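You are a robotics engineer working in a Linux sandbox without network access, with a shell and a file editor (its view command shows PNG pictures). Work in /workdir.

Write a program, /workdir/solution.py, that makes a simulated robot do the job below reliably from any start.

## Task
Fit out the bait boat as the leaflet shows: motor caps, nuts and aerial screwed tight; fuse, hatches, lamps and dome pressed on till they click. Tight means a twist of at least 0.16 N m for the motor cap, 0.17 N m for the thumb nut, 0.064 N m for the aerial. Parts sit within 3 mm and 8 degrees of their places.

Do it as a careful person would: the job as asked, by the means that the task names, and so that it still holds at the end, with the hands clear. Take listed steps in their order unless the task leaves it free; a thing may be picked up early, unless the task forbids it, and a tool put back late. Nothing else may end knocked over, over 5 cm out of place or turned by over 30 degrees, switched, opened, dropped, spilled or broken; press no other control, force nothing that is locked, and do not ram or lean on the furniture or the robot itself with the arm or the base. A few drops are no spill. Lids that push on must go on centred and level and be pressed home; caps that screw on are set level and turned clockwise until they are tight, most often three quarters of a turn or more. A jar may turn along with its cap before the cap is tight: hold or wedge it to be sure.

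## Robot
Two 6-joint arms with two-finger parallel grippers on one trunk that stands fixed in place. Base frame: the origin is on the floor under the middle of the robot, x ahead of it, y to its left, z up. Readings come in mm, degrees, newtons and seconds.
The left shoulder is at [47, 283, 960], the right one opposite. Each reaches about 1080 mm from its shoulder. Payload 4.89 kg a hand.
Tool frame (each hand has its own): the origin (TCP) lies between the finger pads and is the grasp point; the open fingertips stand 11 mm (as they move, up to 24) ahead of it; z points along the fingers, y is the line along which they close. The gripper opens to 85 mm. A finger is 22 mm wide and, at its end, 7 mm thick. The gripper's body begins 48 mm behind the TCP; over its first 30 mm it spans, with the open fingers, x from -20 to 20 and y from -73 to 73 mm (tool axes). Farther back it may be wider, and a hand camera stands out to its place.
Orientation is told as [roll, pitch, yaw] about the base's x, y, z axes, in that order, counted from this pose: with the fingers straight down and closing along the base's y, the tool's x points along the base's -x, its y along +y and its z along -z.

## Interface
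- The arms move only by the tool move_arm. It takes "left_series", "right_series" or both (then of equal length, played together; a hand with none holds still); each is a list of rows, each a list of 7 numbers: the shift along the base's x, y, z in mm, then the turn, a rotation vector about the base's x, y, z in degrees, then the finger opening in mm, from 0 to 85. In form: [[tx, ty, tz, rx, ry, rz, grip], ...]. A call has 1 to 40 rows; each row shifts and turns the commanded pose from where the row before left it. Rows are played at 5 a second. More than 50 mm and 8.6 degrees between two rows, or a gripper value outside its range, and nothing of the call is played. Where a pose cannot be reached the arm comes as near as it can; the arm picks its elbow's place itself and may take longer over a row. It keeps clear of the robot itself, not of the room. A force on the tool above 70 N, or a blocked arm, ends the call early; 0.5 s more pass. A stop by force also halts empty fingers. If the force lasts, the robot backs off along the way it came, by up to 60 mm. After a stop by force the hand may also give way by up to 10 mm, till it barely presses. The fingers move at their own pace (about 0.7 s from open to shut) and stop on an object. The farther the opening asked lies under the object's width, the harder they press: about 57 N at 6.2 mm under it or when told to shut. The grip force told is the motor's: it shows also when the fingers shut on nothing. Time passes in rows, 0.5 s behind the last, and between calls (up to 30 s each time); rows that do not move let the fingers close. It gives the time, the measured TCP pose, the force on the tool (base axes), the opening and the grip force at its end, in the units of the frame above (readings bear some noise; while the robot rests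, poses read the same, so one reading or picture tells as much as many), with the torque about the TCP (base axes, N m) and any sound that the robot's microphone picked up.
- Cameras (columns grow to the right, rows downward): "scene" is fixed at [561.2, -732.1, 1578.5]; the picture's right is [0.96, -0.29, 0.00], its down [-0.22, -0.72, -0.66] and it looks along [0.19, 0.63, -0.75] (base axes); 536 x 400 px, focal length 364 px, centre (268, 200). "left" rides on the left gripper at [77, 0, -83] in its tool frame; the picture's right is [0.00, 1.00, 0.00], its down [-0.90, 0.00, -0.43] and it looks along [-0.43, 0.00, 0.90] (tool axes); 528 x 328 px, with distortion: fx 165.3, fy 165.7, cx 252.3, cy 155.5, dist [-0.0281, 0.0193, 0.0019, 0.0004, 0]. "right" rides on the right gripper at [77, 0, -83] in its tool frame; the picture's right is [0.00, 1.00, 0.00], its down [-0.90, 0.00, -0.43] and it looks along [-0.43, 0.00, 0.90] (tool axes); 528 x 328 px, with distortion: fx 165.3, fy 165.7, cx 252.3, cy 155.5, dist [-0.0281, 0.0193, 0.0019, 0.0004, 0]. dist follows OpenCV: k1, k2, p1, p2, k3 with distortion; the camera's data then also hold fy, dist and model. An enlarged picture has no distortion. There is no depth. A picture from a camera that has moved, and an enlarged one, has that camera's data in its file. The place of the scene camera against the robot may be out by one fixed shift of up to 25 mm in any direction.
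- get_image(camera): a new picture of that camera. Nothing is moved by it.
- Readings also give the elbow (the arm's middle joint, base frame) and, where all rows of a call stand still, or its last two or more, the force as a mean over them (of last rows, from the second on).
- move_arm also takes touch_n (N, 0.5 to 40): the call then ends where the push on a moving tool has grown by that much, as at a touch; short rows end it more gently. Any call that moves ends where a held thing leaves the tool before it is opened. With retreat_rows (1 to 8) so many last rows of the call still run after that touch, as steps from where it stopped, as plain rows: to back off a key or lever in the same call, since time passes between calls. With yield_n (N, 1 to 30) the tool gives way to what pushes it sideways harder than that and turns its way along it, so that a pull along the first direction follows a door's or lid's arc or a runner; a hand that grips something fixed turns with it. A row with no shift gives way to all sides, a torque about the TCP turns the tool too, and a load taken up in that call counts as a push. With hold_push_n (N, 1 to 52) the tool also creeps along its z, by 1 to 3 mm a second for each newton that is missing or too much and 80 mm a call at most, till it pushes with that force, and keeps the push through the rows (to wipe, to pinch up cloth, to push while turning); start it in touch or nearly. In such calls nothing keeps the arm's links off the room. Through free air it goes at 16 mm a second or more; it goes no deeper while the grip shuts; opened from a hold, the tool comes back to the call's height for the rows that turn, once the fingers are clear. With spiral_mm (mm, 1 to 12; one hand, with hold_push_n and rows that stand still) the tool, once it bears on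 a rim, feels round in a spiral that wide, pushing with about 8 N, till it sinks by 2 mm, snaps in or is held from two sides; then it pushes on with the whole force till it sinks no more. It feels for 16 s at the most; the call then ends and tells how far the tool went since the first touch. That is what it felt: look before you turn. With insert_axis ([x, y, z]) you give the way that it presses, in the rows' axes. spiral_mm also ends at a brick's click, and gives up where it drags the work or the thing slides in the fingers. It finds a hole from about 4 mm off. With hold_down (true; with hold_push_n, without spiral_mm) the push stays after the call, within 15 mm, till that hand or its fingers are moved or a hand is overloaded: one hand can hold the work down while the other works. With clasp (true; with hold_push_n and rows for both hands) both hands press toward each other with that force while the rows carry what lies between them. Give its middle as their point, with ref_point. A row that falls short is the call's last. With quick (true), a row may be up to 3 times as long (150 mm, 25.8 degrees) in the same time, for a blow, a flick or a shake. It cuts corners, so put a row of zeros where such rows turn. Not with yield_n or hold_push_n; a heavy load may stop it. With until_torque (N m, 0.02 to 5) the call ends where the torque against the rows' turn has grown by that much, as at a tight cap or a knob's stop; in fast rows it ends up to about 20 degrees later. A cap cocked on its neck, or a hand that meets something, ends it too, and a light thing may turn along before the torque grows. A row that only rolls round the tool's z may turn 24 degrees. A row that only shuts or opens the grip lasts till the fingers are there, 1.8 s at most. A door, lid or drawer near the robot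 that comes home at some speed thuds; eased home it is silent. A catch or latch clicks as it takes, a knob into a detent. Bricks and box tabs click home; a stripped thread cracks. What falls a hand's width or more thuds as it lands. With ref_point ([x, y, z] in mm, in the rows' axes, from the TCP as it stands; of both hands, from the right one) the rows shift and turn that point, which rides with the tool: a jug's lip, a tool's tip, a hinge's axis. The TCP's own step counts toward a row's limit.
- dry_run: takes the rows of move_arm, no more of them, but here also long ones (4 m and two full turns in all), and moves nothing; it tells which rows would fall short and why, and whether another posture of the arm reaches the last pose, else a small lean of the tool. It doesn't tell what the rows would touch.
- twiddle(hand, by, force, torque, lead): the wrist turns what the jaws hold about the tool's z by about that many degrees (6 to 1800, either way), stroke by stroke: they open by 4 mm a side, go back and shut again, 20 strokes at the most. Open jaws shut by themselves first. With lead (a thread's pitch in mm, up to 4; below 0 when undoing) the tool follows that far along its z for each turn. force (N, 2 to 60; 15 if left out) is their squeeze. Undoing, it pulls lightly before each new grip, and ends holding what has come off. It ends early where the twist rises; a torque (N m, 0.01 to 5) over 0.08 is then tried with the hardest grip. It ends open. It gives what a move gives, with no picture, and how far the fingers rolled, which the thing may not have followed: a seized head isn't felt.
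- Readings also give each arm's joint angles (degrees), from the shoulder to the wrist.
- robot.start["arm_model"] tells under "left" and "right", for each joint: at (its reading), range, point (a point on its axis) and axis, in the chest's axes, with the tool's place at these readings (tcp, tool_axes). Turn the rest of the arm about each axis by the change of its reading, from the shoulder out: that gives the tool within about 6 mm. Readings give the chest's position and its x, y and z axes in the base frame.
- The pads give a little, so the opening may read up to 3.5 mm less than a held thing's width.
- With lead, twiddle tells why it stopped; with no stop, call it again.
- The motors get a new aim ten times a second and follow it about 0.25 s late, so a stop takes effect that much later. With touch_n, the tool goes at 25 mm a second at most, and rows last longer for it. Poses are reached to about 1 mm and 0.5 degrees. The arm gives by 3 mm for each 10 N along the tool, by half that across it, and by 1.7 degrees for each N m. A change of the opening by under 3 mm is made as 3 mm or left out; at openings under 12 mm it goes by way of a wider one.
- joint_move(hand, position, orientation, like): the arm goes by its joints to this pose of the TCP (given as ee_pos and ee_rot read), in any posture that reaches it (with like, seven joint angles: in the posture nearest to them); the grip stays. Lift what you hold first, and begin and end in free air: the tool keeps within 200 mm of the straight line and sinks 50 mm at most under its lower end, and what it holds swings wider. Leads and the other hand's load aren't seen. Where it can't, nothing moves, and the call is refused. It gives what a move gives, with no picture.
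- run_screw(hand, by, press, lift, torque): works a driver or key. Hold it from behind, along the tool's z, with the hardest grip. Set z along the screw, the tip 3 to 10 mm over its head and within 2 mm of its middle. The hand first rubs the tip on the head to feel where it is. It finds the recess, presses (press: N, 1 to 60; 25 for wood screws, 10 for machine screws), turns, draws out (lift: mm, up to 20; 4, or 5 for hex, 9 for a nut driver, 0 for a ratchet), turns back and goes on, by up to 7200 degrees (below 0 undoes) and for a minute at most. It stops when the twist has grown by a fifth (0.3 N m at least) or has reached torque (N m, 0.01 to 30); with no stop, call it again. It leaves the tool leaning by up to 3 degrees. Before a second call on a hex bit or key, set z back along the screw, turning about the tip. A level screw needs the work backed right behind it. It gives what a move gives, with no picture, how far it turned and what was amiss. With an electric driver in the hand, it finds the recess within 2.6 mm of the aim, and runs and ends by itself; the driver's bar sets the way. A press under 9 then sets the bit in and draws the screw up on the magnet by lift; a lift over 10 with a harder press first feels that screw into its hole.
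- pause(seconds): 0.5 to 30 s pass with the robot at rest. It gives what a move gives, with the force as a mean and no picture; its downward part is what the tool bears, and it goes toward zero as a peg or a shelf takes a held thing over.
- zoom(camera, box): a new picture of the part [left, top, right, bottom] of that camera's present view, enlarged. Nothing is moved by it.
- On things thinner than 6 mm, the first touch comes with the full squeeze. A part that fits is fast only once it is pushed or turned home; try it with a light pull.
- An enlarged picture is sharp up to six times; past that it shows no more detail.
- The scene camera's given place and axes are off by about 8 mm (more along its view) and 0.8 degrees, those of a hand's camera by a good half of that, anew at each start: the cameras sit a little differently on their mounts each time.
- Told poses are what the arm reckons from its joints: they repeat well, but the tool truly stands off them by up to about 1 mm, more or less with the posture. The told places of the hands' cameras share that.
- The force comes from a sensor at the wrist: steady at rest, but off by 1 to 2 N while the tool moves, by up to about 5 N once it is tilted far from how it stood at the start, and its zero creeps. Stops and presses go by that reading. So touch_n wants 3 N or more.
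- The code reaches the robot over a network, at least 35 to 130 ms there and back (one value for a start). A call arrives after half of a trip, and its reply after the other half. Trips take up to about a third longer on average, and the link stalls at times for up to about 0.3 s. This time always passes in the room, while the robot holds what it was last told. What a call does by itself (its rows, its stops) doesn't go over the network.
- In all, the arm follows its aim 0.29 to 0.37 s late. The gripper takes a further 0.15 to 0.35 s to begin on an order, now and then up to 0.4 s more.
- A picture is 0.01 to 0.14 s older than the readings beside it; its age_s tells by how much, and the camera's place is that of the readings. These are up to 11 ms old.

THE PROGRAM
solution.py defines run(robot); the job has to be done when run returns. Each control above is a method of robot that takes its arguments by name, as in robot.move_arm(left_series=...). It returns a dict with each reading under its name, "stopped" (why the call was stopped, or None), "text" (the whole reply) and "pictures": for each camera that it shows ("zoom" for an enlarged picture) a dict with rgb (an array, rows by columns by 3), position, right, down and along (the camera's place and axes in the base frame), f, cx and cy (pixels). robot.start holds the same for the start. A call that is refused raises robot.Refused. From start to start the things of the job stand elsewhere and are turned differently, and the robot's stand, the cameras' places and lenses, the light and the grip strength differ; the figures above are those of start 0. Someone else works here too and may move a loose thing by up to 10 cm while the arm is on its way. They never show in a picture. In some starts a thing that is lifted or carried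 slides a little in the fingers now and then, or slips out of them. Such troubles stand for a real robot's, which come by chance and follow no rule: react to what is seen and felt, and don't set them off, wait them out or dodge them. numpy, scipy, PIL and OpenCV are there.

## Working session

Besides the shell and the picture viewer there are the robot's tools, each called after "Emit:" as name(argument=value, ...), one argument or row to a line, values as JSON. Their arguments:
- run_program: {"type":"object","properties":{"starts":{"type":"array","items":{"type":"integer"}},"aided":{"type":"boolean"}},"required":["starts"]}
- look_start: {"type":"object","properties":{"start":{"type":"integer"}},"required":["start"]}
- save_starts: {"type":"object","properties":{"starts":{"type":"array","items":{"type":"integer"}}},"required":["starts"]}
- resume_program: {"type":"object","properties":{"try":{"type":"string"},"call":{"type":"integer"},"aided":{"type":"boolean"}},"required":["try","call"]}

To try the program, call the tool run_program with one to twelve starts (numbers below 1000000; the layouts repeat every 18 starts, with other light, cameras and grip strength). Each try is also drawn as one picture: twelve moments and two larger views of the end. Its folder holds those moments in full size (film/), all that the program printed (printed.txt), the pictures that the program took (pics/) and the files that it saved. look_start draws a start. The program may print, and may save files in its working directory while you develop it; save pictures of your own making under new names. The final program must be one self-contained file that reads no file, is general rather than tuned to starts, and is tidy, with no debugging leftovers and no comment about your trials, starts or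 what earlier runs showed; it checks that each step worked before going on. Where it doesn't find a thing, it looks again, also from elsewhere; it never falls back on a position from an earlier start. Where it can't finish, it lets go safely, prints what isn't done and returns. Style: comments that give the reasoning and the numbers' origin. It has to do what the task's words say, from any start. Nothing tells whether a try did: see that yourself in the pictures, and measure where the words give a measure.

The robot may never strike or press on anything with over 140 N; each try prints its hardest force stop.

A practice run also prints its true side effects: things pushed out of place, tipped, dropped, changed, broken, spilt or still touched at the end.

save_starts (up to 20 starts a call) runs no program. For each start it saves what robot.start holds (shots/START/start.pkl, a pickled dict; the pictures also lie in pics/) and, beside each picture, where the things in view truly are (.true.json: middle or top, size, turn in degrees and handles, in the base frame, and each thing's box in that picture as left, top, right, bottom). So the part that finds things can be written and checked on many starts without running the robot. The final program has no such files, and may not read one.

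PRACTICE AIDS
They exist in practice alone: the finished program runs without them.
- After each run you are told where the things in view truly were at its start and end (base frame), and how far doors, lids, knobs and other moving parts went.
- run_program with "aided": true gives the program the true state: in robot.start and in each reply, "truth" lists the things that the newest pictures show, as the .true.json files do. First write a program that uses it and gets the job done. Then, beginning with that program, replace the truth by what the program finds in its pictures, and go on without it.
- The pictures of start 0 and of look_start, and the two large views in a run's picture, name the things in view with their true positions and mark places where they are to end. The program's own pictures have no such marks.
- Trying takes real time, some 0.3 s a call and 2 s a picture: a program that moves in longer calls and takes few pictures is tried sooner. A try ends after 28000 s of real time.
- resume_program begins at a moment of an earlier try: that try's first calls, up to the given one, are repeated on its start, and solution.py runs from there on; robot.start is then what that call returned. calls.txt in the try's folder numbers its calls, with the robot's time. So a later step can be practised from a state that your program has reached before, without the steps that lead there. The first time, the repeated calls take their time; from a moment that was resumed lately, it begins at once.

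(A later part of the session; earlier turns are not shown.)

```bash
cd /workdir && cat src/e_plan.py
```

```text
# ----------------------------------------------------------------------------------------------
# Planning: where the hand has room, how to take a part, and by which way it gets to its seat.
# ----------------------------------------------------------------------------------------------
class Relief:
    """The height of whatever stands on the bench, on a 2 mm grid."""

    CELL = 2.0

    def __init__(self, bench, but=None):
        self.level = bench.level
        self.corner = bench.hull.pose[:2, 3] - [600, 900]
        self.height = np.full((600, 900), bench.level, np.float32)
        for thing in bench.things:
            for solid in thing.kind.solids:
                if thing is not but and not solid.flat:
                    self.add(solid, thing.pose)
        # The same with everything 2, 4 and 10 mm wider: for the fingers, the rest of the hand, and travel.
        self.near, self.mid, self.wide = (cv2.dilate(self.height, cv2.getStructuringElement(cv2.MORPH_ELLIPSE, (n, n)))
                                          for n in (3, 5, 11))

    def cells(self, points):
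        cells = np.round((points[..., :2] - self.corner) / self.CELL).astype(int)
        return np.moveaxis(np.clip(cells, 0, np.array(self.height.shape) - 1), -1, 0)

    def add(self, solid, T):
        i, j = self.cells(apply(T, solid.points))
        window = np.s_[i.min():i.max() + 1, j.min():j.max() + 1]
        spots = np.moveaxis(np.mgrid[window], 0, -1) * self.CELL + self.corner
        planes = solid.planes @ inv(T)
        rise = np.where(np.abs(planes[:, 2]) < 1e-3, 1e-3, planes[:, 2])
        z = -(spots @ planes[:, :2].T + planes[:, 3]) / rise
        top, bottom = z[..., rise > 0].min(-1), z[..., rise < 0].max(-1)
        self.height[window] = np.maximum(self.height[window], np.where(top >= bottom, top, 0))

    def gap(self, points, heights):
        """The least height of the points over the relief, for each set of points."""
        i, j = self.cells(points)
        return (points[..., 2] - heights[i, j]).min(-1)

    def arm_gap(self, hand, tools):
        """The same for the wrist's and forearm's joints, as balls of 58 mm."""
        ball = 58 * np.array([unit(d) for d in itertools.product((-1, 0, 1), (-1, 0, 1), (-1, 0)) if any(d)])
        return self.gap((Posture(hand, tools).joints[:, :, None] + ball).reshape(len(tools), -1, 3), self.wide)

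    def room(self, hand, tools, opening):
        """By how much the hand could sink from these poses; fingers may come nearer to things than the rest."""
        fingers, rest = hand_points(round(min(opening, 85)))
        return np.minimum.reduce([self.gap(carried(tools, fingers), self.near) - 0.4,
                                  self.gap(carried(tools, rest), self.mid) - 2,
                                  self.arm_gap(hand, tools) - 10])

    def headroom(self, hand, tools, points):
        """The room for travel, which stays 60 mm over the bench in case something was moved there unseen."""
        spots = carried(tools, points)
        return min(self.gap(spots, self.wide).min(), spots[..., 2].min() - self.level - 60,
                   self.arm_gap(hand, tools).min() - 10)

    def ease(self, hand, tools, width, stroke=0):
        """What it costs to hold that width at each tool pose and turn it by a stroke; infinite if it can't be."""
        cost = np.full(len(tools), np.inf)
        posture = Posture(hand, tools)
        can = posture.reaches(6)
        for turn, opening in [(0, width + 9), (0, width), *((a, width + 9) for a in range(15, stroke + 1, 15))]:
            if can.any():
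                turned = tools[can] @ rz(turn)
                can[can] = Posture(hand, turned).easy & (self.room(hand, turned, opening) >= 0)
        if can.any():
            leaning = np.degrees(np.arccos(np.clip(-tools[can, 2, 2], -1, 1)))
            cost[can] = ((leaning / 25) ** 2 + leaning / 30 + np.maximum(30 - posture.spare[can], 0) / 20
                         + np.maximum(np.abs(posture.roll[can]) - 120, 0) / 100
                         + 0.7 * (self.room(hand, tools[can], width + 16) < 0)
                         + 0.3 * (self.room(hand, tools[can], width + 26) < 0)
                         + 0.7 * (self.gap(carried(tools[can], hand_points(round(width))[1]), self.wide) < 8))
        return cost


Bite = collections.namedtuple("Bite", "tool width cost")  # the tool's pose in the part's frame
Move = collections.namedtuple("Move", "cost hand bite pick target to_seat")  # pick: the tool's pose; target: the part's


def footing(kind, T):
    """For a part that rests at T: its upward direction, and the lowest level that the pads may reach along it."""
    up = T[2, :3].round(3)
    return tuple(up), round((kind.points @ up).min() + 1.5, 1)


def seat_footing(kind):
    return (0, 0, 1), kind.floor


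@functools.lru_cache(None)
def bites(kind, *footings):
    """The ways to take the part that suit all these footings: within 60 degrees of straight down, and as
    deep as they allow."""
    found = []
    ups = np.array([up for up, _ in footings], float)
    for (axis, middle, size), angle in itertools.product(kind.pinches, range(0, 360, 15)):
        closing, width = np.eye(3)[axis], size[axis]
        along = pose(turn=angle * closing)[:3, :3] @ np.eye(3)[axis - 1]
        across = np.cross(closing, along)
        if np.abs(ups @ closing).max() > 0.15 or (ups @ along).max() > -0.45:
            continue
        offsets = np.arange(-40, 40.1, 0.5) + across @ middle
        tips = offsets[:, None] * across + (closing @ middle) * closing
        # The part may enter 34 mm between the pads; a thin rod goes on between the links.
        within = np.abs(kind.skin @ across - offsets[:, None]) < 21
        depths = np.where(within, kind.skin @ along, np.inf).min(1) + (34 if width > 12 else 74)
        for up, (_, floor) in zip(ups, footings):
            corner = 11 * abs(across @ up) + (width / 2 + 7) * abs(closing @ up)
            depths = np.minimum(depths, (tips @ up - corner - floor) / -(along @ up))
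        steps = [[0] if k == axis else (np.arange(round(size[k])) + 0.5) - round(size[k]) / 2 for k in range(3)]
        face = np.array(list(itertools.product(*steps))) + middle  # one point to the square millimetre
        behind = depths[:, None] - face @ along
        under = (np.abs(face @ across - offsets[:, None]) < 11) & (behind > 0) & (behind < 36)
        area = under.sum(1)
        centres = under @ face / np.maximum(area, 1)[:, None]
        lever = np.linalg.norm(np.cross(centres - middle, ups[-1]), axis=1)
        hold = np.minimum(np.sqrt(area), 16) - 0.3 * lever - 0.05 * np.abs(centres @ across - offsets)
        k = hold.argmax()
        if np.sqrt(area[k]) > 4.5:
            tool = pose(tips[k] + (depths[k] - fingertip(width)) * along)
            tool[:3, :3] = np.c_[across, closing, along]
            found += [Bite(tool @ rz(turn), width, 0.4 * max(11 - hold[k], 0)) for turn in (0, 180)]
    return found


@functools.lru_cache(None)
def rough_bites(kind, rest_footing):
    """Grips from all sides, leaning any way and off the middle, for a part that lies too close to something
    or too far off.  The pads aren't square to it, so they only serve to move it to a better spot."""
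    up, floor = np.array(rest_footing[0]), rest_footing[1]
    flat = np.linalg.svd([up])[2]
    level = pose()
    level[:3, :3] = np.c_[flat[1], np.cross(unit(up), flat[1]), unit(up)]
    middle = np.array(kind.pinches[0][1])
    leans = [UPRIGHT] + [rz(a) @ ry(by) @ rz(-a) for by in (10, 20, 28, 36) for a in range(0, 360, 30)]
    found = []
    for leaning, turn, offset in itertools.product(leans, range(0, 360, 15), (0, -7, 7)):
        tool = shifted(level @ leaning @ rz(turn) @ FINGERS_DOWN, middle)
        x, y, z = apply(inv(tool), kind.skin).T
        between = y[(np.abs(x - offset) < 21) & (z < 8)]
        width = np.ceil(np.ptp(between) / 3) * 3
        # The tips go 4 mm past the middle.
        tool = tool @ pose((offset, (between.min() + between.max()) / 2, 4 - fingertip(min(width, 85))))
        tips = apply(tool, [(x, y, fingertip(min(width, 85))) for x in (-11, 11) for y in (-width / 2 - 7, width / 2 + 7)])
        if width < 72 and (tips @ up).min() > floor - 0.5:
            askew = min(abs(width - size[axis]) for axis, _, size in kind.pinches)
            found.append(Bite(tool, width, 5 + askew / 3 + abs(offset) / 7 + 8 * abs(tool[:3, 1] @ up)))
    return found


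class Planner:
    """Chooses the hand and the grip that take one thing to its seat."""

    def __init__(self, bench, thing, seat):
        self.bench, self.thing, self.kind = bench, thing, thing.kind
        self.relief = Relief(bench, but=thing)
        self.seats = bench.hull.pose @ seat @ self.kind.spins

    def alike(self, T):
        """A round part that stands on an end can be taken from any side."""
        return T @ self.kind.spins if self.kind.is_round and abs(T[2, 2]) > 0.9 else T[None]

    def at_seat(self, hand, bite):
        """The cost of each turn of the seat.  The camera should be inboard, where it sees much of the hull."""
        tools = self.seats @ bite.tool
        upright = bite.tool[2, 2] < -0.99
        cost = self.relief.ease(hand, tools, bite.width, 60 if self.kind.tight and upright else 0)
        eyes = (tools @ CAMERA_IN_TOOL)[:, :2, 3]
        return (cost + np.linalg.norm(eyes - self.bench.hull.pose[:2, 3], axis=1) / 300
                + (2 if self.kind.tight and not upright else 0))

    def pickings(self, hand, target_footing):
        """Each bite with which the hand can take the thing, with its cost and the tool's pose."""
        for bite in bites(self.kind, footing(self.kind, self.thing.pose), target_footing):
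            tools = self.alike(self.thing.pose) @ bite.tool
            cost = self.relief.ease(hand, tools, bite.width) + bite.cost
            if np.isfinite(cost.min()):
                yield bite, cost.min(), tools[cost.argmin()]

    def rough_pickings(self, hand):
        """The same for the few easiest of the rough bites."""
        found = []
        choice = sorted(rough_bites(self.kind, footing(self.kind, self.thing.pose)), key=lambda bite: bite.width)
        for width, group in itertools.groupby(choice, lambda bite: bite.width):
            group = list(group)
            tools = self.thing.pose @ np.array([bite.tool for bite in group])
            cost = self.relief.ease(hand, tools, width) + [bite.cost for bite in group]
            found += [(group[k], cost[k], tools[k]) for k in np.argsort(cost)[:3] if np.isfinite(cost[k])]
        return sorted(found, key=lambda picking: picking[1])[:5]

    def direct(self, hand):
        for bite, cost, pick in self.pickings(hand, seat_footing(self.kind)):
            seat_cost = self.at_seat(hand, bite)
            if np.isfinite(seat_cost.min()):
                yield Move(cost + seat_cost.min(), hand, bite, pick, self.seats[seat_cost.argmin()], True)

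    def free_poses(self, rest):
        """Poses (spots, turns) on the bench and which are free.  All that lies between things is bench."""
        hull = self.bench.hull.pose[:2, 3]
        edges = ConvexHull(self.bench.extent).equations
        spots = [hull + (x, y) for x in (-190, -165, -140, -90, -30, 30, 90, 150) for y in range(-420, 421, 35)]
        poses = np.array([[self.kind.resting(rest, spot, self.bench.level, turn) for turn in range(0, 360, 30)]
                          for spot in spots])
        lying = apply(poses[0, 0], self.kind.skin)
        margin = np.vstack([lying * (1, 1, 0) + (dx, dy, self.bench.level) for dx, dy in
                            ((10, 0), (-10, 0), (0, 10), (0, -10))])[::3]
        points = carried(poses.reshape(-1, 4, 4), apply(inv(poses[0, 0]), margin))
        free = ((self.relief.gap(points, self.relief.mid) > -1)
                & ((points[..., :2] @ edges[:, :2].T + edges[:, 2]).max((1, 2)) < 8)).reshape(poses.shape[:2])
        return poses[free.any(1)], free[free.any(1)]

    def by_bench(self, rest, rough=False):
        """The best move to a spot on the bench from which either hand can take the part on to its seat."""
        poses, free = self.free_poses(rest)
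        if not free.any():
            return
        lying, rest_footing = poses[free], footing(self.kind, rest)
        onward = np.full(len(lying), np.inf)
        for hand, bite in itertools.product(SIDE, bites(self.kind, rest_footing, seat_footing(self.kind))):
            seat_cost = self.at_seat(hand, bite).min() + bite.cost
            if seat_cost < onward.max():
                onward = np.minimum(onward, self.relief.ease(hand, lying @ bite.tool, bite.width) + seat_cost)
        cost = np.full(free.shape, np.inf)
        cost[free] = onward
        if len(self.alike(rest)) > 1:
            cost[:] = cost.min(1, keepdims=True)
        # With no way on from anywhere, a spot near the seat is at least a step toward it.
        onward = np.minimum(cost[free], 30) + np.linalg.norm(lying[:, :3, 3] - self.seats[0, :3, 3], axis=1) / 500
        for hand in SIDE:
            for bite, pick_cost, pick in self.rough_pickings(hand) if rough else self.pickings(hand, rest_footing):
                cost = pick_cost + self.relief.ease(hand, lying @ bite.tool, bite.width) + onward + 3
                if np.isfinite(cost.min()):
                    yield Move(cost.min(), hand, bite, pick, lying[cost.argmin()], False)

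    def best(self, at_work):
        """The easiest move, or None.  It is a little easier to go on with the hand that is at work."""
        def rating(move):
            return move.cost + (move.hand != at_work)

        moves = [move for hand in SIDE for move in self.direct(hand)]
        for rest in self.kind.rests:
            if abs(rest[2, 2] + 1) > 0.1 and min(map(rating, moves), default=np.inf) > 17:
                moves += self.by_bench(rest)
        if min(map(rating, moves), default=np.inf) > 22:
            as_it_lies = self.thing.pose.copy()
            as_it_lies[:3, 3] = 0
            moves += self.by_bench(as_it_lies, rough=True)
        return min(moves, key=rating, default=None)


def viewpoint(hand, target, distance, yaw, slant=5, lowest=0):
    """A tool pose in reach, no lower than that, from which the camera has the target ahead of the fingers."""
    wishes = list(itertools.product(range(-180, 180, 15), range(-30, 36, 5)))
    tools = []
    for turn, tilt in wishes:
        axes = rz(yaw + turn) @ ry(9.5 - tilt) @ FINGERS_DOWN
        sight = (axes @ ry(-9.5))[:3, 2]  # through the middle of the picture's part above the fingers
        tools.append(shifted(axes, target - distance * sight - (axes @ CAMERA_IN_TOOL)[:3, 3]))
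    tools = np.array(tools)
    cost = np.array([abs(turn) / 40 + ((tilt - slant) / 12) ** 2 for turn, tilt in wishes])
    cost[~Posture(hand, tools).reaches(8) | (tools[:, 2, 3] < lowest)] = np.inf
    return tools[cost.argmin()] if np.isfinite(cost.min()) else None
```

```bash
cd /workdir && cat src/f_hand.py dev.py t7.py t15.py t11.py t12.py
```

```text
# ----------------------------------------------------------------------------------------------
# One arm with its gripper and camera.
# ----------------------------------------------------------------------------------------------
FOCAL, CENTRE, FRAME = 165.0, np.array([252.0, 155.0]), np.array([528, 328])  # of the hand cameras
AHEAD = (102, 0, 402, 186)  # the part of their view that the fingers leave free
AT_PADS = (150, 140, 370, 277)


class Trouble(Exception):
    """A step went wrong; it is begun again from a new look."""


class Hand:
    def __init__(self, robot, name):
        self.robot, self.name = robot, name
        self.reply = robot.start
        self.aim = self.pose  # the commanded pose, which rows count from
        self.asked = min(self.opening, 85.0)
        self.mount = np.eye(4)  # from the told pose of the camera to its true one
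        self.wood = None
        self.load, self.held, self.width = None, None, None  # the kind in the fingers, its pose in the tool's frame
        self.heard = ""
        self.park = pose((420, 480 * SIDE[name], 1120)) @ FINGERS_DOWN

    def reading(self, name):
        return np.array(self.reply[f"{self.name}_{name}"], float)

    @property
    def pose(self):
        roll, pitch, yaw = self.reading("ee_rot")
        return pose(self.reading("ee_pos")) @ rz(yaw) @ ry(pitch) @ rx(roll) @ FINGERS_DOWN

    @property
    def opening(self):
        return float(self.reading("grip_width"))

    @property
    def points(self):
        load = [apply(self.held, self.load.skin)] if self.load else []
        return np.vstack([*hand_points(round(self.opening)), *load])

    def take_in(self, reply):
        self.reply = reply
        self.heard += " ".join(line for line in reply["text"].splitlines() if line.startswith("heard"))

    def check_load(self):
        if self.load and ("left the tool" in (self.reply["stopped"] or "") or self.opening < self.width - 4.5):
            name, self.load = self.load.name, None
            raise Trouble(f"the {name} slipped out of the fingers")

    def play(self, poses, **options):
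        """Go through these poses.  Returns whether the last one was reached."""
        for k in range(0, len(poses), 40):
            part = list(poses[k:k + 40])
            rows = [[*map(float, B[:3, 3] - A[:3, 3]), *map(float, turn_between(A, B)), float(self.asked)]
                    for A, B in zip([self.aim] + part, part)]
            self.take_in(self.robot.move_arm(**{self.name + "_series": rows}, **options))
            cut_short = bool(self.reply["stopped"]) or "out of reach" in self.reply["text"]
            # A stop or a push leaves the commanded pose elsewhere; count from where the tool is.
            astray = np.linalg.norm((self.pose - part[-1])[:3, 3]) > 2
            self.aim = self.pose if cut_short or astray or "hold_push_n" in options else part[-1]
            self.check_load()
            if cut_short:
                return False
        return True

    def line(self, A, B, stride=45.0, swing=8.0):
        """Poses from A to B, at most stride mm and swing degrees apart."""
        rolls = Posture(self.name, np.array([A, B])).roll
        turn = abs(rolls[1] - rolls[0]) + np.degrees(np.arccos(min(A[:3, 2] @ B[:3, 2], 1)))
        steps = int(max(np.linalg.norm(B[:3, 3] - A[:3, 3]) / stride, turn / swing)) + 1
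        while True:
            poses = drawn_in(self.name, blend(self.name, A, B, steps))
            if all(np.linalg.norm(turn_between(P, Q)) < 1.05 * swing and np.linalg.norm((Q - P)[:3, 3]) < stride + 4
                   for P, Q in zip(poses, poses[1:])) and np.linalg.norm(turn_between(A, poses[0])) < 1.05 * swing:
                return list(poses)
            steps += 1

    def go(self, goal, stride=42.0, **options):
        return self.play(self.line(self.aim, goal, stride), **options)

    def rise(self, by):
        return self.go(shifted(self.aim, by * UP))

    def feel_down(self, goal, start, end, touch):
        """Come down the vertical through the goal, from start to end mm over it, till a touch.

        The arm keeps its small offset from the commanded pose on such a way, so counting from
        the measured pose takes that offset out.  Returns whether it touched.
        """
        self.aim = self.pose
        heights = np.linspace(start, end, int((start - end) / 3.5) + 2)
        way = self.line(self.aim, shifted(goal, start * UP), 5) + [shifted(goal, z * UP) for z in heights[1:]]
        return not self.play(way, touch_n=touch)

    def push(self, force, **options):
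        """Press straight down with that force.  The arm gives twice as much along the tool as across it,
        so a leaning tool is driven partly along itself."""
        along = self.pose[:3, 2]
        axis = unit(along * -along[2] - UP)
        self.play([self.aim] * 6, hold_push_n=force, insert_axis=list(map(float, axis)), **options)

    def grip(self, opening):
        self.asked = float(np.clip(opening, 0, 85))
        self.play([self.aim])

    def let_go(self):
        self.load = None
        self.grip(self.width + 9)

    def box_round(self, points, margin=14):
        """The part of the camera's view that holds these points."""
        seen = apply(inv(self.pose @ CAMERA_IN_TOOL @ self.mount), points)
        pixels = CENTRE + FOCAL * seen[:, :2] / np.maximum(seen[:, 2:], 20)
        size = FRAME * np.clip(((np.ptp(pixels, axis=0) + 2 * margin) / FRAME).max(), 1 / 6, 0.8)
        corner = np.clip((pixels.min(0) + pixels.max(0) - size) / 2, 0, FRAME - size)
        return (*corner, *(corner + size))

    def picture(self, box):
        self.take_in(self.robot.zoom(camera=self.name, box=[int(round(b)) for b in box]))
        data = self.reply["pictures"]["zoom"]
        view = View(data["rgb"].astype(np.float32), None, data["f"], np.array([data["cx"], data["cy"]]) - 0.5)
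        view.told = pose(data["position"])
        view.told[:3, :3] = Rotation.from_matrix(np.c_[data["right"], data["down"], data["along"]]).as_matrix()
        view.tool, view.opening = self.pose, round(self.opening, 1)
        wood = wood_colour(view.rgb)
        view.wood = self.wood = self.wood if wood is None else wood
        self.place_camera(view)
        keep(self, view)  #D
        return view

    def place_camera(self, view):
        view.camera = view.told @ self.mount
        tool = inv(view.camera) @ view.tool
        view.in_the_way = [(fingers_as_seen(view.opening), tool)]
        if self.load:
            view.in_the_way.append((self.load.solids, tool @ self.held))
import pickle,glob,sys,os
from PIL import Image
def note(*a): print(*a)
for _f in sorted(glob.glob('/workdir/src/*.py')): exec(compile(open(_f).read(),_f,'exec'))
np.set_printoptions(precision=2,suppress=True,linewidth=170)
def load(f,corr=np.eye(4)):
    d=pickle.load(open(f,'rb')); p=d['pic']
    told=pose(p['position']); told[:3,:3]=Rotation.from_matrix(np.array([p['right'],p['down'],p['along']]).T).as_matrix()
    v=View(p['rgb'].astype(np.float32),told@corr,p['f'],np.array([p['cx'],p['cy']])-.5); v.told=told; v.name=f; v.hand=d['hand'] if 'hand' in d else 'left'; v.rec=d
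    v.wood=wood_colour(v.rgb); v.in_the_way=[(fingers_as_seen(85),inv(CAMERA_IN_TOOL@corr))]
    return v
def draw(items,scale=2,img=None,col=(255,0,255)):
    view=items[0][0]
    im=cv2.resize(view.rgb.astype(np.uint8),None,fx=scale,fy=scale,interpolation=cv2.INTER_CUBIC) if img is None else img
    for view,solids,T,screens in items:
        P,N,o=outline(view,solids,T,screens,spacing=5/scale*1.5)
        for u in (view.pixels(apply(T,P))+.5)*scale-.5:
            x,y=int(round(u[0])),int(round(u[1])); im[y:y+1+(scale>1),x:x+1+(scale>1)]=col
    return im
def sheet(ims,out,cols=2):
    h=max(i.shape[0] for i in ims);w=max(i.shape[1] for i in ims)
    M=np.zeros((h*((len(ims)+cols-1)//cols),w*cols,3),np.uint8)
    for k,i in enumerate(ims): M[k//cols*h:k//cols*h+i.shape[0],k%cols*w:k%cols*w+i.shape[1]]=i
    Image.fromarray(M).save(out)

def outline_idx(view,solids,T,screens=(),spacing=4.):
    P,N,o=outline(view,solids,T,screens,spacing)
    # express each point as a blend of two vertices of its solid
    idx=[]
    for i in np.unique(o):
        s=solids[i]; uv=view.pixels(apply(T,s.points)); ring=cv2.convexHull(uv.astype(np.float32),returnPoints=False)[:,0]
        A=s.points[ring];B=s.points[np.roll(ring,-1)];D=B-A
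        q=P[o==i][:,None]-A; t=np.clip((q*D).sum(2)/np.maximum((D*D).sum(1),1e-12),0,1)
        k=np.linalg.norm(q-t[...,None]*D,axis=2).argmin(1)
        idx.append((i,ring[k],np.roll(ring,-1)[k],t[np.arange(len(k)),k][:,None]))
    return P,N,o,idx
def fit_shape(make,d0,scene,x0,spread,reaches=(6,4,3,2,2),dspread=3.):
    """make(d)->dict of solids lists; scene(x,models)->items with (view,key,T,screens)"""
    keys=list(d0); d=np.array([d0[k] for k in keys],float); dd0=d.copy(); x=np.array(x0,float); x0=x.copy(); spread=np.array(spread,float)
    for reach in reaches:
        M=make(dict(zip(keys,d))); Ms=[make(dict(zip(keys,d+0.01*e))) for e in np.eye(len(d))]
        base=scene(x,M); nud=[scene(x+.01*e,M) for e in np.eye(len(x))]
        J=[];G=[];W=[]
        for i,(v,key,T,scr) in enumerate(base):
            P,N,o,idx=outline_idx(v,M[key],T,scr)
            if len(P)==0: continue
            px=v.pixels(apply(T,P)); g,w=nearest_edges(v,px,N,reach)
            cols=[]
            for m in Ms:
                Q=np.vstack([m[key][j].points[a]*(1-t)+m[key][j].points[b]*t for j,a,b,t in idx])
                cols.append(((v.pixels(apply(T,Q))-px)*N).sum(1)/.01)
            for n in nud: cols.append(((v.pixels(apply(n[i][2],P))-px)*N).sum(1)/.01)
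            J.append(np.array(cols).T);G.append(g);W.append(w)
        J,G,W=map(np.concatenate,(J,G,W)); sp=np.r_[np.full(len(d),dspread),spread]; st=np.zeros(len(sp))
        for width in np.geomspace(1.2*reach,max(.3*reach,.8),6):
            w=W/(1+((G-J@st)/width)**2)**2/4
            A=(J.T*w)@J+np.diag(sp**-2.); st=np.linalg.solve(A,(J.T*w)@G-(np.r_[d-dd0,x-x0])/sp**2)
        d+=st[:len(d)];x+=st[len(d):]; sg=np.sqrt(np.diag(np.linalg.inv(A)))
    print('share',np.mean(W*(np.abs(G-J@st)<1.5)),'med',np.median(np.abs(G-J@st)))
    print(', '.join(f'{k}={a:.2f}({s:.2f})' for k,a,s in zip(keys,d,sg)))
    return dict(zip(keys,d)),x
exec(open('dev.py').read())
import time
def pads(w):
    t=fingertip(w); r=4.8
    edge=[(s*(11.1-r+r*np.cos(a)),t-r+r*np.sin(a)) for s in(-1,1) for a in np.radians([0,22,45,68,90])]+[(-11.1,t-37.5),(11.1,t-37.5)]
    return [Solid([(x,s*y,z) for x,z in edge for y in (w/2,w/2+7.3)]) for s in(-1,1)]+[block(18,7,t-42,t-5,at=(0,s*(w/2+10)),outline=False) for s in(-1,1)]
out={}
for st in range(20,32):
    t0=time.time(); res={}
    for h in SIDE:
        V=[load(f'runs/010_start{st}/{h}_{n}.pkl') for n in ('c1','c0','c2','s0','s1')]
        for v in V:
            if v.wood is None: v.wood=V[3].wood if V[3].wood is not None else V[4].wood
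        if h=='left':
            best=(0,)
            for v in V[:3]:
                P=Plan(v,(770,0),450,832,5)
                for a in range(0,360,6):
                    s,T=P.match(HULL,pose((770,0,832),(0,0,a)),'wood',200)
                    if s>best[0]: best=(s,T)
            H=best[1]; print(st,round(best[0],2),H[:3,3],heading(H[:3,0]).round(1),end=' ')
        F=load(f'runs/010_start{st}/{h}_f.pkl'); PAD=pads(F.rec['opening']); tool=inv(F.rec['tool'])@F.told
        def scene(x,useF=True):
            m=pose(x[:3],x[3:6]); Hh=H@pose(x[6:9],(0,0,x[9]))
            return [(v,HULL.solids,inv(v.told@m)@Hh,()) for v in V]+([(F,PAD,inv(tool@m),())] if useF else [])
        x,sg,sh=fit(lambda x:scene(x,False),np.zeros(10),[5,5,8,.7,.7,.7,8,8,2,4],(14,10,7,5,3,2,2))
        H=H@pose(x[6:9],(0,0,x[9])); m=pose(x[:3],x[3:6])
        y,sg2,sh2=fit(lambda y:[(F,PAD,inv(tool@m)@pose(y),())],np.zeros(3),[2,2,3],(8,5,3,2,2))
        print('\n   ',h,x[:6],sg[:3],'H',H[:3,3],heading(H[:3,0]).round(2),round(sh,2),'pads',y,round(sh2,2),end='')
        res[h]=(m,H)
    print('  t',round(time.time()-t0,1)); out[st]=res
pickle.dump(out,open('cal10.pkl','wb'))
exec(open('dev.py').read())
import time
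found=pickle.load(open(sys.argv[1],'rb'))
K={k.name:k for k in KIT+[HULL,LEAFLET]}
tl=lambda T:int(round(lean(-T[:3,2])))
for st in ([int(a) for a in sys.argv[2:]] or found):
    t0=time.time(); B=Bench(found[st][0][1]); B.things+=[Thing(K[n],T) for n,T in found[st][1:]]
    B.search([],False); out=[]; work='left'
    for kind,at in STEPS:
        if not B.loose(kind): continue
        txt=kind.name+':'
        for k in range(3):
            ms=[(Planner(B,t,pose(at)).best(work),t) for t in B.loose(kind)]; ms=[m for m in ms if m[0]]
            if not ms:
                txt+='NONE'; t=B.loose(kind)[0]; R=Relief(B,t); print('  ',kind.name,t.middle,(t.middle-B.hull.pose[:3,3])[:2],round(heading(t.pose[:3,1])))
                for h in SIDE:
                  L=[]
                  for b in bites(kind,footing(kind,t.pose),footing(kind,kind.rests[0])):
                    T=Planner(B,t,pose(at)).alike(t.pose)@b.tool; P=Posture(h,T); f,r=hand_points(round(b.width+9))
                    for i in np.where(P.reaches(0))[0]: L.append((round(float(R.room(h,T[i:i+1],b.width+9)[0])),tl(T[i]),int(P.spare[i]),int(R.gap(carried(T[i:i+1],f),R.near)[0]),int(R.gap(carried(T[i:i+1],r),R.wide)[0]),int(R.arm_gap(h,T[i:i+1])[0])))
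                  print('     ',h,sorted(L)[::-1][:5])
                break
            m,t=min(ms,key=lambda m:m[0].cost); work=m.hand
            txt+='~'*int(m.bite.cost>=5)+f'{m.hand[0]}{tl(m.pick)}/{tl(m.target@m.bite.tool)}({m.cost:.0f})'; t.pose=m.target
            if m.to_seat: break
            txt+='>'
        t.seat=pose(at); t.pose=B.hull.pose@t.seat
        if '>' in txt or 'NONE' in txt or m.cost>(13 if 'lamp' in txt or 'fuse' in txt else 4): out.append(txt)
    print(st,B.hull.pose[:2,3].round(),round(time.time()-t0),' '.join(out),flush=True)
exec(open('dev.py').read())
import time
cal=pickle.load(open('cal10.pkl','rb'))
def views(st):
    V=[]
    for h in SIDE:
        W=[load(f'runs/010_start{st}/{h}_{n}.pkl',cal[st][h][0]) for n in ('s0','s1','c0','c1','c2')]
        w=next(v.wood for v in W if v.wood is not None)
        for v in W:
            if v.wood is None: v.wood=w
        V+=W
    return V
if __name__=='__main__':
  ims=[]
  for st in cal:
    if st==24: continue
    V=views(st); H=cal[st]['right'][1]; t=time.time()
    L=find_leaflet(V,H,H[2,3]-92)
    x,sg,sh=fit(lambda x:[(v,LEAFLET.solids,inv(v.camera)@L@pose((x[0],x[1],0),(0,0,x[2])),()) for v in V],[0,0,0],[10,10,3],(10,7,5,3,2))
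    print(st,L[:3,3]-H[:3,3],heading(L[:3,0]).round(),x,round(sh,2),round(time.time()-t,1))
    L=L@pose((x[0],x[1],0),(0,0,x[2]))
    v=load(f'runs/010_start{st}/left_w.pkl',cal[st]['left'][0]); 
    for v in (v,V[6]): ims.append(cv2.resize(draw([(v,LEAFLET.solids,inv(v.camera)@L,())],1),(352,219)))
  sheet(ims,'v/a.png',4)
__name__='x'
exec(open('t11.py').read())
import json
NAME={'handle':'carry handle','hopper':'bait hopper','battery':'battery pack','motor':'drive motor'}
res={}
for st in ([int(a) for a in sys.argv[1:]] or cal):
    if st==24: continue
    t0=time.time(); line=[]
    def note(*a): line.append(a)
    V=views(st); H=cal[st]['right'][1]; B=Bench(H)
    B.things.append(Thing(LEAFLET,B.settle(V,LEAFLET,guess_leaflet(V,H,B.level),(10,10,0,0,0,3),(10,7,5,3,2))[0]))
    B.search(V,False)
    truth=[u for h in ('scene','left','right') for u in json.load(open(f'shots/{st%18}/pics/000_{h}.true.json'))['things']]
    bad=[]
    for t in B.things:
        d=[np.linalg.norm(np.array(u['centre'][:2])-t.middle[:2]) for u in truth if u['name']==NAME.get(t.kind.name,t.kind.name)]
        if d and min(d)>3: bad.append((t.kind.name,round(min(d))))
    print(st,round(time.time()-t0),'missing',[k.name for k in KIT if B.missing(k)],'off',bad,'weak',[(a[1],a[2][0]) for a in line if a[0]=='found' and a[2][0][0]<.25],[a for a in line if a[0]!='found'],flush=True)
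    res[st]=[(t.kind.name,t.pose) for t in B.things]
pickle.dump(res,open('found10.pkl','wb'))
```

```bash
cd /workdir && cat solution.py && ls runs runs/010_start20 && cat runs/010_start20/calls.txt | head -30; ls start0/pics; cat base0.py | head -80
```

```text
import sys; sys.path.insert(0,'/workdir')
exec(open('/workdir/dev.py').read())
def log(*a):
    with open('log.txt','a') as f: print(*a,file=f)
def viewpoint(target,distance,yaw,slant):
    T=rz(yaw)@ry(9.5-slant)@FINGERS_DOWN
    sight=(T@ry(-9.5))[:3,2]
    return shifted(T,np.array(target)-distance*sight-(T@CAMERA_IN_TOOL)[:3,3])
def run(robot):
    H={n:Hand(robot,n) for n in SIDE}
    def go(h,T):
        ok=Posture(h.name,T[None]); T=drawn_in(h.name,T[None])[0]
        r=h.play(drawn_in(h.name,h.line(h.aim,T,60,20)),quick=True); log(h.name,T[:3,3],ok.spare,ok.roll,r,h.reply['time'],h.reply['stopped'])
    def shot(h,box,name):
        p=robot.zoom(camera=h.name,box=box)['pictures']['zoom']
        Image.fromarray(p['rgb']).save(name+'.png'); pickle.dump(dict(pic=p,hand=h.name,tool=h.pose,opening=h.opening),open(name+'.pkl','wb'))
    park={n:pose((420,480*s,1120))@FINGERS_DOWN for n,s in SIDE.items()}
    go(H['right'],park['right'])
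    for n,s in SIDE.items():
        h=H[n]
        for name,t,d,yaw,sl in [('s0',(640,330*s,740),410,0,5),('c0',(770,0,832),360,-80*s,20),('s1',(900,330*s,740),410,-165*s,5),('c1',(770,0,832),360,-165*s,-10),('c2',(770,0,832),360,70*s,15)]:
            go(h,viewpoint(t,d,yaw,sl)); shot(h,[102,0,402,186],n+'_'+name)
            if name=='s0': shot(h,[150,140,370,277],n+'_f')
            if name=='s1': shot(h,[0,0,528,328],n+'_w')
        go(h,park[n])
runs:
002_start1
003_start1
004_start1
006_start1
007_start1
007_start10
007_start18
007_start3
008_start1
008_start19
008_start37
008_start55
009_start1
009_start19
010_start20
010_start21
010_start22
010_start23
010_start24
010_start25
010_start26
010_start27
010_start28
010_start29
010_start30
010_start31

runs/010_start20:
calls.txt
film
film.png
left_c0.pkl
left_c0.png
left_c1.pkl
left_c1.png
left_c2.pkl
left_c2.png
left_f.pkl
left_f.png
left_s0.pkl
left_s0.png
left_s1.pkl
left_s1.png
left_w.pkl
left_w.png
log.txt
pics
printed.txt
right_c0.pkl
right_c0.png
right_c1.pkl
right_c1.png
right_c2.pkl
right_c2.png
right_f.pkl
right_f.png
right_s0.pkl
right_s0.png
right_s1.pkl
right_s1.png
right_w.pkl
right_w.png
solution.py
1 1.8 s move_arm
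2 4.1 s move_arm
3 4.2 s zoom
4 4.4 s zoom
5 6.8 s move_arm
6 6.9 s zoom
7 9.6 s move_arm
8 9.7 s zoom
9 9.9 s zoom
10 12.9 s move_arm
11 13.0 s zoom
12 17.4 s move_arm
13 17.5 s zoom
14 20.8 s move_arm
15 22.8 s move_arm
16 22.9 s zoom
17 23.1 s zoom
18 26.1 s move_arm
19 26.2 s zoom
20 29.6 s move_arm
21 29.7 s zoom
22 29.9 s zoom
23 32.1 s move_arm
24 32.1 s zoom
25 35.9 s move_arm
26 35.9 s zoom
27 39.3 s move_arm
000_left.json
000_left.png
000_right.json
000_right.png
000_scene.json
000_scene.png
import numpy as np, json, time, pickle, os
from PIL import Image
from scipy.spatial.transform import Rotation as Rot
R0=np.diag([-1.,1,-1])
def rot_of(rpy): return Rot.from_euler('xyz',rpy,degrees=True).as_matrix()@R0
class Ex:
    def __init__(s,robot):
        s.r=robot; s.last=robot.start; s.grip={'left':85,'right':85}
    def pose(s,h): return np.array(s.last[h+'_ee_pos']),rot_of(s.last[h+'_ee_rot'])
    def go(s,h,p,rpy=None,grip=None,step=45,**kw):
        p0,Rr=s.pose(h)
        R=Rr if rpy is None else rot_of(rpy)
        if grip is not None: s.grip[h]=grip
        d=np.array(p)-p0; w=np.degrees(Rot.from_matrix(R@Rr.T).as_rotvec())
        n=int(max(1,np.ceil(np.linalg.norm(d)/step),np.ceil(np.linalg.norm(w)/8)))
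        rows=[[*(d/n),*(w/n),s.grip[h]]]*n
        rows=[[float(x) for x in r] for r in rows]
        t=time.time()
        for k in range(0,n,40):
            s.last=s.r.move_arm(**{h+'_series':rows[k:k+40]},**kw)
        print('go',h,np.round(p,1),'->',s.last[h+'_ee_pos'],s.last[h+'_ee_rot'],s.last[h+'_force'],s.last['stopped'],s.last['time'],list(s.last['pictures'].keys()),round(time.time()-t,1))
        return s.last
    def zoom(s,cam,box,name):
        t=time.time()
        r=s.r.zoom(camera=cam,box=box)
        p=r['pictures']['zoom']
        Image.fromarray(p['rgb']).save(name+'.png')
        pickle.dump(dict(pic=p,pose=s.pose(cam) if cam!='scene' else None,truth=r.get('truth')),open(name+'.pkl','wb'))
        print('zoom',name,p['rgb'].shape,p['f'],p['cx'],p['cy'],[t['name'] for t in r.get('truth',[])],round(time.time()-t,1))
        return p
```

View /workdir/start0/pics/000_scene.png

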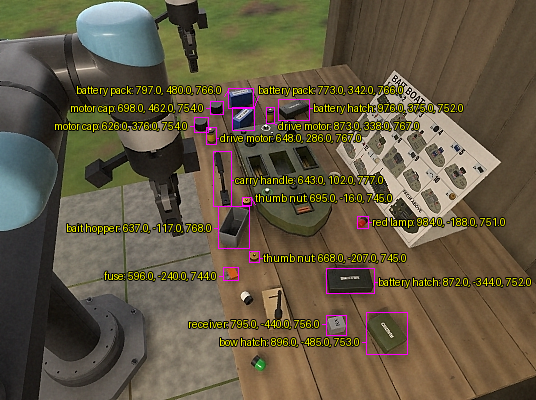

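```bash
cd /workdir && ls v runs/002_start1 runs/003_start1 runs/004_start1 runs/006_start1 runs/007_start1 | head -150
```

```text
runs/002_start1:
pics

runs/003_start1:
boat.png
calls.txt
film
film.png
l1.png
l2.png
l3.png
l4.png
l5.png
leaf.png
pics
printed.txt
solution.py

runs/004_start1:
calls.txt
film
film.png
full.pkl
full.png
leaf.pkl
leaf.png
leaf0.pkl
leaf0.png
pics
printed.txt
solution.py
top.pkl
top.png
top0.pkl
top0.png
top1.pkl
top1.png
top2.pkl
top2.png

runs/006_start1:
aer1.pkl
aer1.png
aer2.pkl
aer2.png
aer3.pkl
aer3.png
bat0.pkl
bat0.png
bat1.pkl
bat1.png
bay0.pkl
bay0.png
bay1.pkl
bay1.png
bay2.pkl
bay2.png
bow0.pkl
bow0.png
bow1.pkl
bow1.png
bow2.pkl
bow2.png
calls.txt
cap0.pkl
cap0.png
cap1.pkl
cap1.png
film
film.png
fuse0.pkl
fuse0.png
fuse1.pkl
fuse1.png
fuse2.pkl
fuse2.png
handle0.pkl
handle0.png
handle1.pkl
handle1.png
hatch1.pkl
hatch1.png
hopper0.pkl
hopper0.png
hopper1.pkl
hopper1.png
motor0.pkl
motor0.png
motor1.pkl
motor1.png
nut0.pkl
nut0.png
nut1.pkl
nut1.png
pics
printed.txt
red0.pkl
red0.png
red1.pkl
red1.png
red2.pkl
red2.png
rx0.pkl
rx0.png
rx1.pkl
rx1.png
side.pkl
side.png
solution.py
stern1.pkl
stern1.png
stern2.pkl
stern2.png
white0.pkl
white0.png
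white1.pkl
white1.png

runs/007_start1:
calls.txt
film
film.png
left_c0.pkl
left_c0.png
left_c1.pkl
left_c1.png
left_c2.pkl
left_c2.png
left_c3.pkl
left_c3.png
left_f0.pkl
left_f0.png
left_f1.pkl
left_f1.png
left_f2.pkl
left_f2.png
left_s0.pkl
left_s0.png
left_s1.pkl
left_s1.png
pics
printed.txt
right_c1.pkl
right_c1.png
right_c2.pkl
right_c2.png
right_f0.pkl
right_f0.png
right_f1.pkl
right_f1.png
```

View /workdir/runs/004_start1/leaf.png

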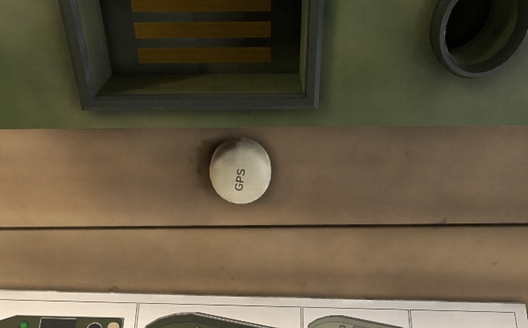

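```bash
cd /workdir && ls v; ls runs/008_start1 runs/009_start1 | head -120; cat runs/009_start1/solution.py | head -120
```

```text
a.png
b.png
c.png
m1.png
m2.png
runs/008_start1:
bat_done.pkl
bat_done.png
bat_held.pkl
bat_held.png
bat_hover.pkl
bat_hover.png
calls.txt
cap_done.pkl
cap_done.png
cap_held.pkl
cap_held.png
cap_hover.pkl
cap_hover.png
film
film.png
hatch_done.pkl
hatch_done.png
hatch_held.pkl
hatch_held.png
hatch_hover.pkl
hatch_hover.png
log.txt
motor_done.pkl
motor_done.png
motor_held.pkl
motor_held.png
motor_hover.pkl
motor_hover.png
pics
printed.txt
solution.py

runs/009_start1:
calls.txt
film
film.png
g0_0.left
g0_0.pkl
g0_0.png
g0_30.left
g0_30.pkl
g0_30.png
g0_85.left
g0_85.pkl
g0_85.png
g90_0.left
g90_0.pkl
g90_0.png
g90_30.left
g90_30.pkl
g90_30.png
g90_85.left
g90_85.pkl
g90_85.png
log.txt
pics
printed.txt
solution.py
w0.pkl
w0.png
w90.pkl
w90.png
import sys; sys.path.insert(0,'/workdir')
from ex import *
def A(e):
    # the right camera looks at the left hand from the side
    Rr=rv([65,0,0])@rv([0,0,-90])@R0
    log(Rr@CAM_R, ik('right',[620,-130,1120],Rr))
    e.go('left',[620,150,1000],yawR(0))
    e.go('right',[620,-130,1100],Rr)
    for a in (0,90):
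        for w in (85,30,0):
            e.go('left',[620,150,1000],yawR(a),grip=w); setgrip(e,'left',w)
            e.shot('right',[620,150,1040],300,f'g{a}_{w}')
            pickle.dump(e.pose('left'),open(f'g{a}_{w}.left','wb'))
        e.shot('right',[620,150,1150],800,f'w{a}')
    for rows in ([[0,0,-100,0,0,0,85]],[[900,0,0,0,0,0,85]],[[-450,0,0,0,0,0,85]],[[0,0,0,0,0,200,85]]):
        r=e.r.dry_run(left_series=rows); log({k:v for k,v in r.items()})
def B(e):
    h='left'; e.go('right',[480,-420,1100])
    e.go(h,[700,150,1000],yawR(0)); aim=np.array([700,150,1000.]); E=[]
    def mv(d,n=1,tag='',**kw):
        nonlocal aim
        e.last=e.r.move_arm(left_series=[[*(np.array(d)/n),0,0,0,85]]*n,**kw); aim=aim+d
        log(tag,np.round(np.array(e.last['left_ee_pos'])-aim,1),e.last['left_ee_rot'],e.last['time'])
    for k in range(4): mv([0,0,40],1,'up'); mv([0,0,0],1,'rest'); mv([0,0,-40],8,'down'); mv([0,0,0],1,'rest')
    for k in range(3): mv([0,0,40],1,'up'); mv([0,0,-40],4,'touch',touch_n=5); mv([0,0,0],1,'rest')
    for k in range(10): mv([0,0,-.2],1,'tiny')
    for k in range(10): mv([0,0,-1],1,'one')
    t=e.last['time']; e.last=e.r.move_arm(left_series=[[0,0,0,0,0,-24,85]]*6); e.show(h,'roll'); e.last=e.r.move_arm(left_series=[[0,0,0,0,0,24,85]]*12); e.show(h,'roll')
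    e.last=e.r.move_arm(left_series=[[10,0,0,0,0,-24,85]]*6,quick=True); e.show(h,'quick');e.last=e.r.pause(seconds=.5); e.show(h,'pause')
def run(robot):
    e=Ex(robot); x=robot.start['left_ee_pos'][0]
    {543.6:A}.get(x,B)(e)
```

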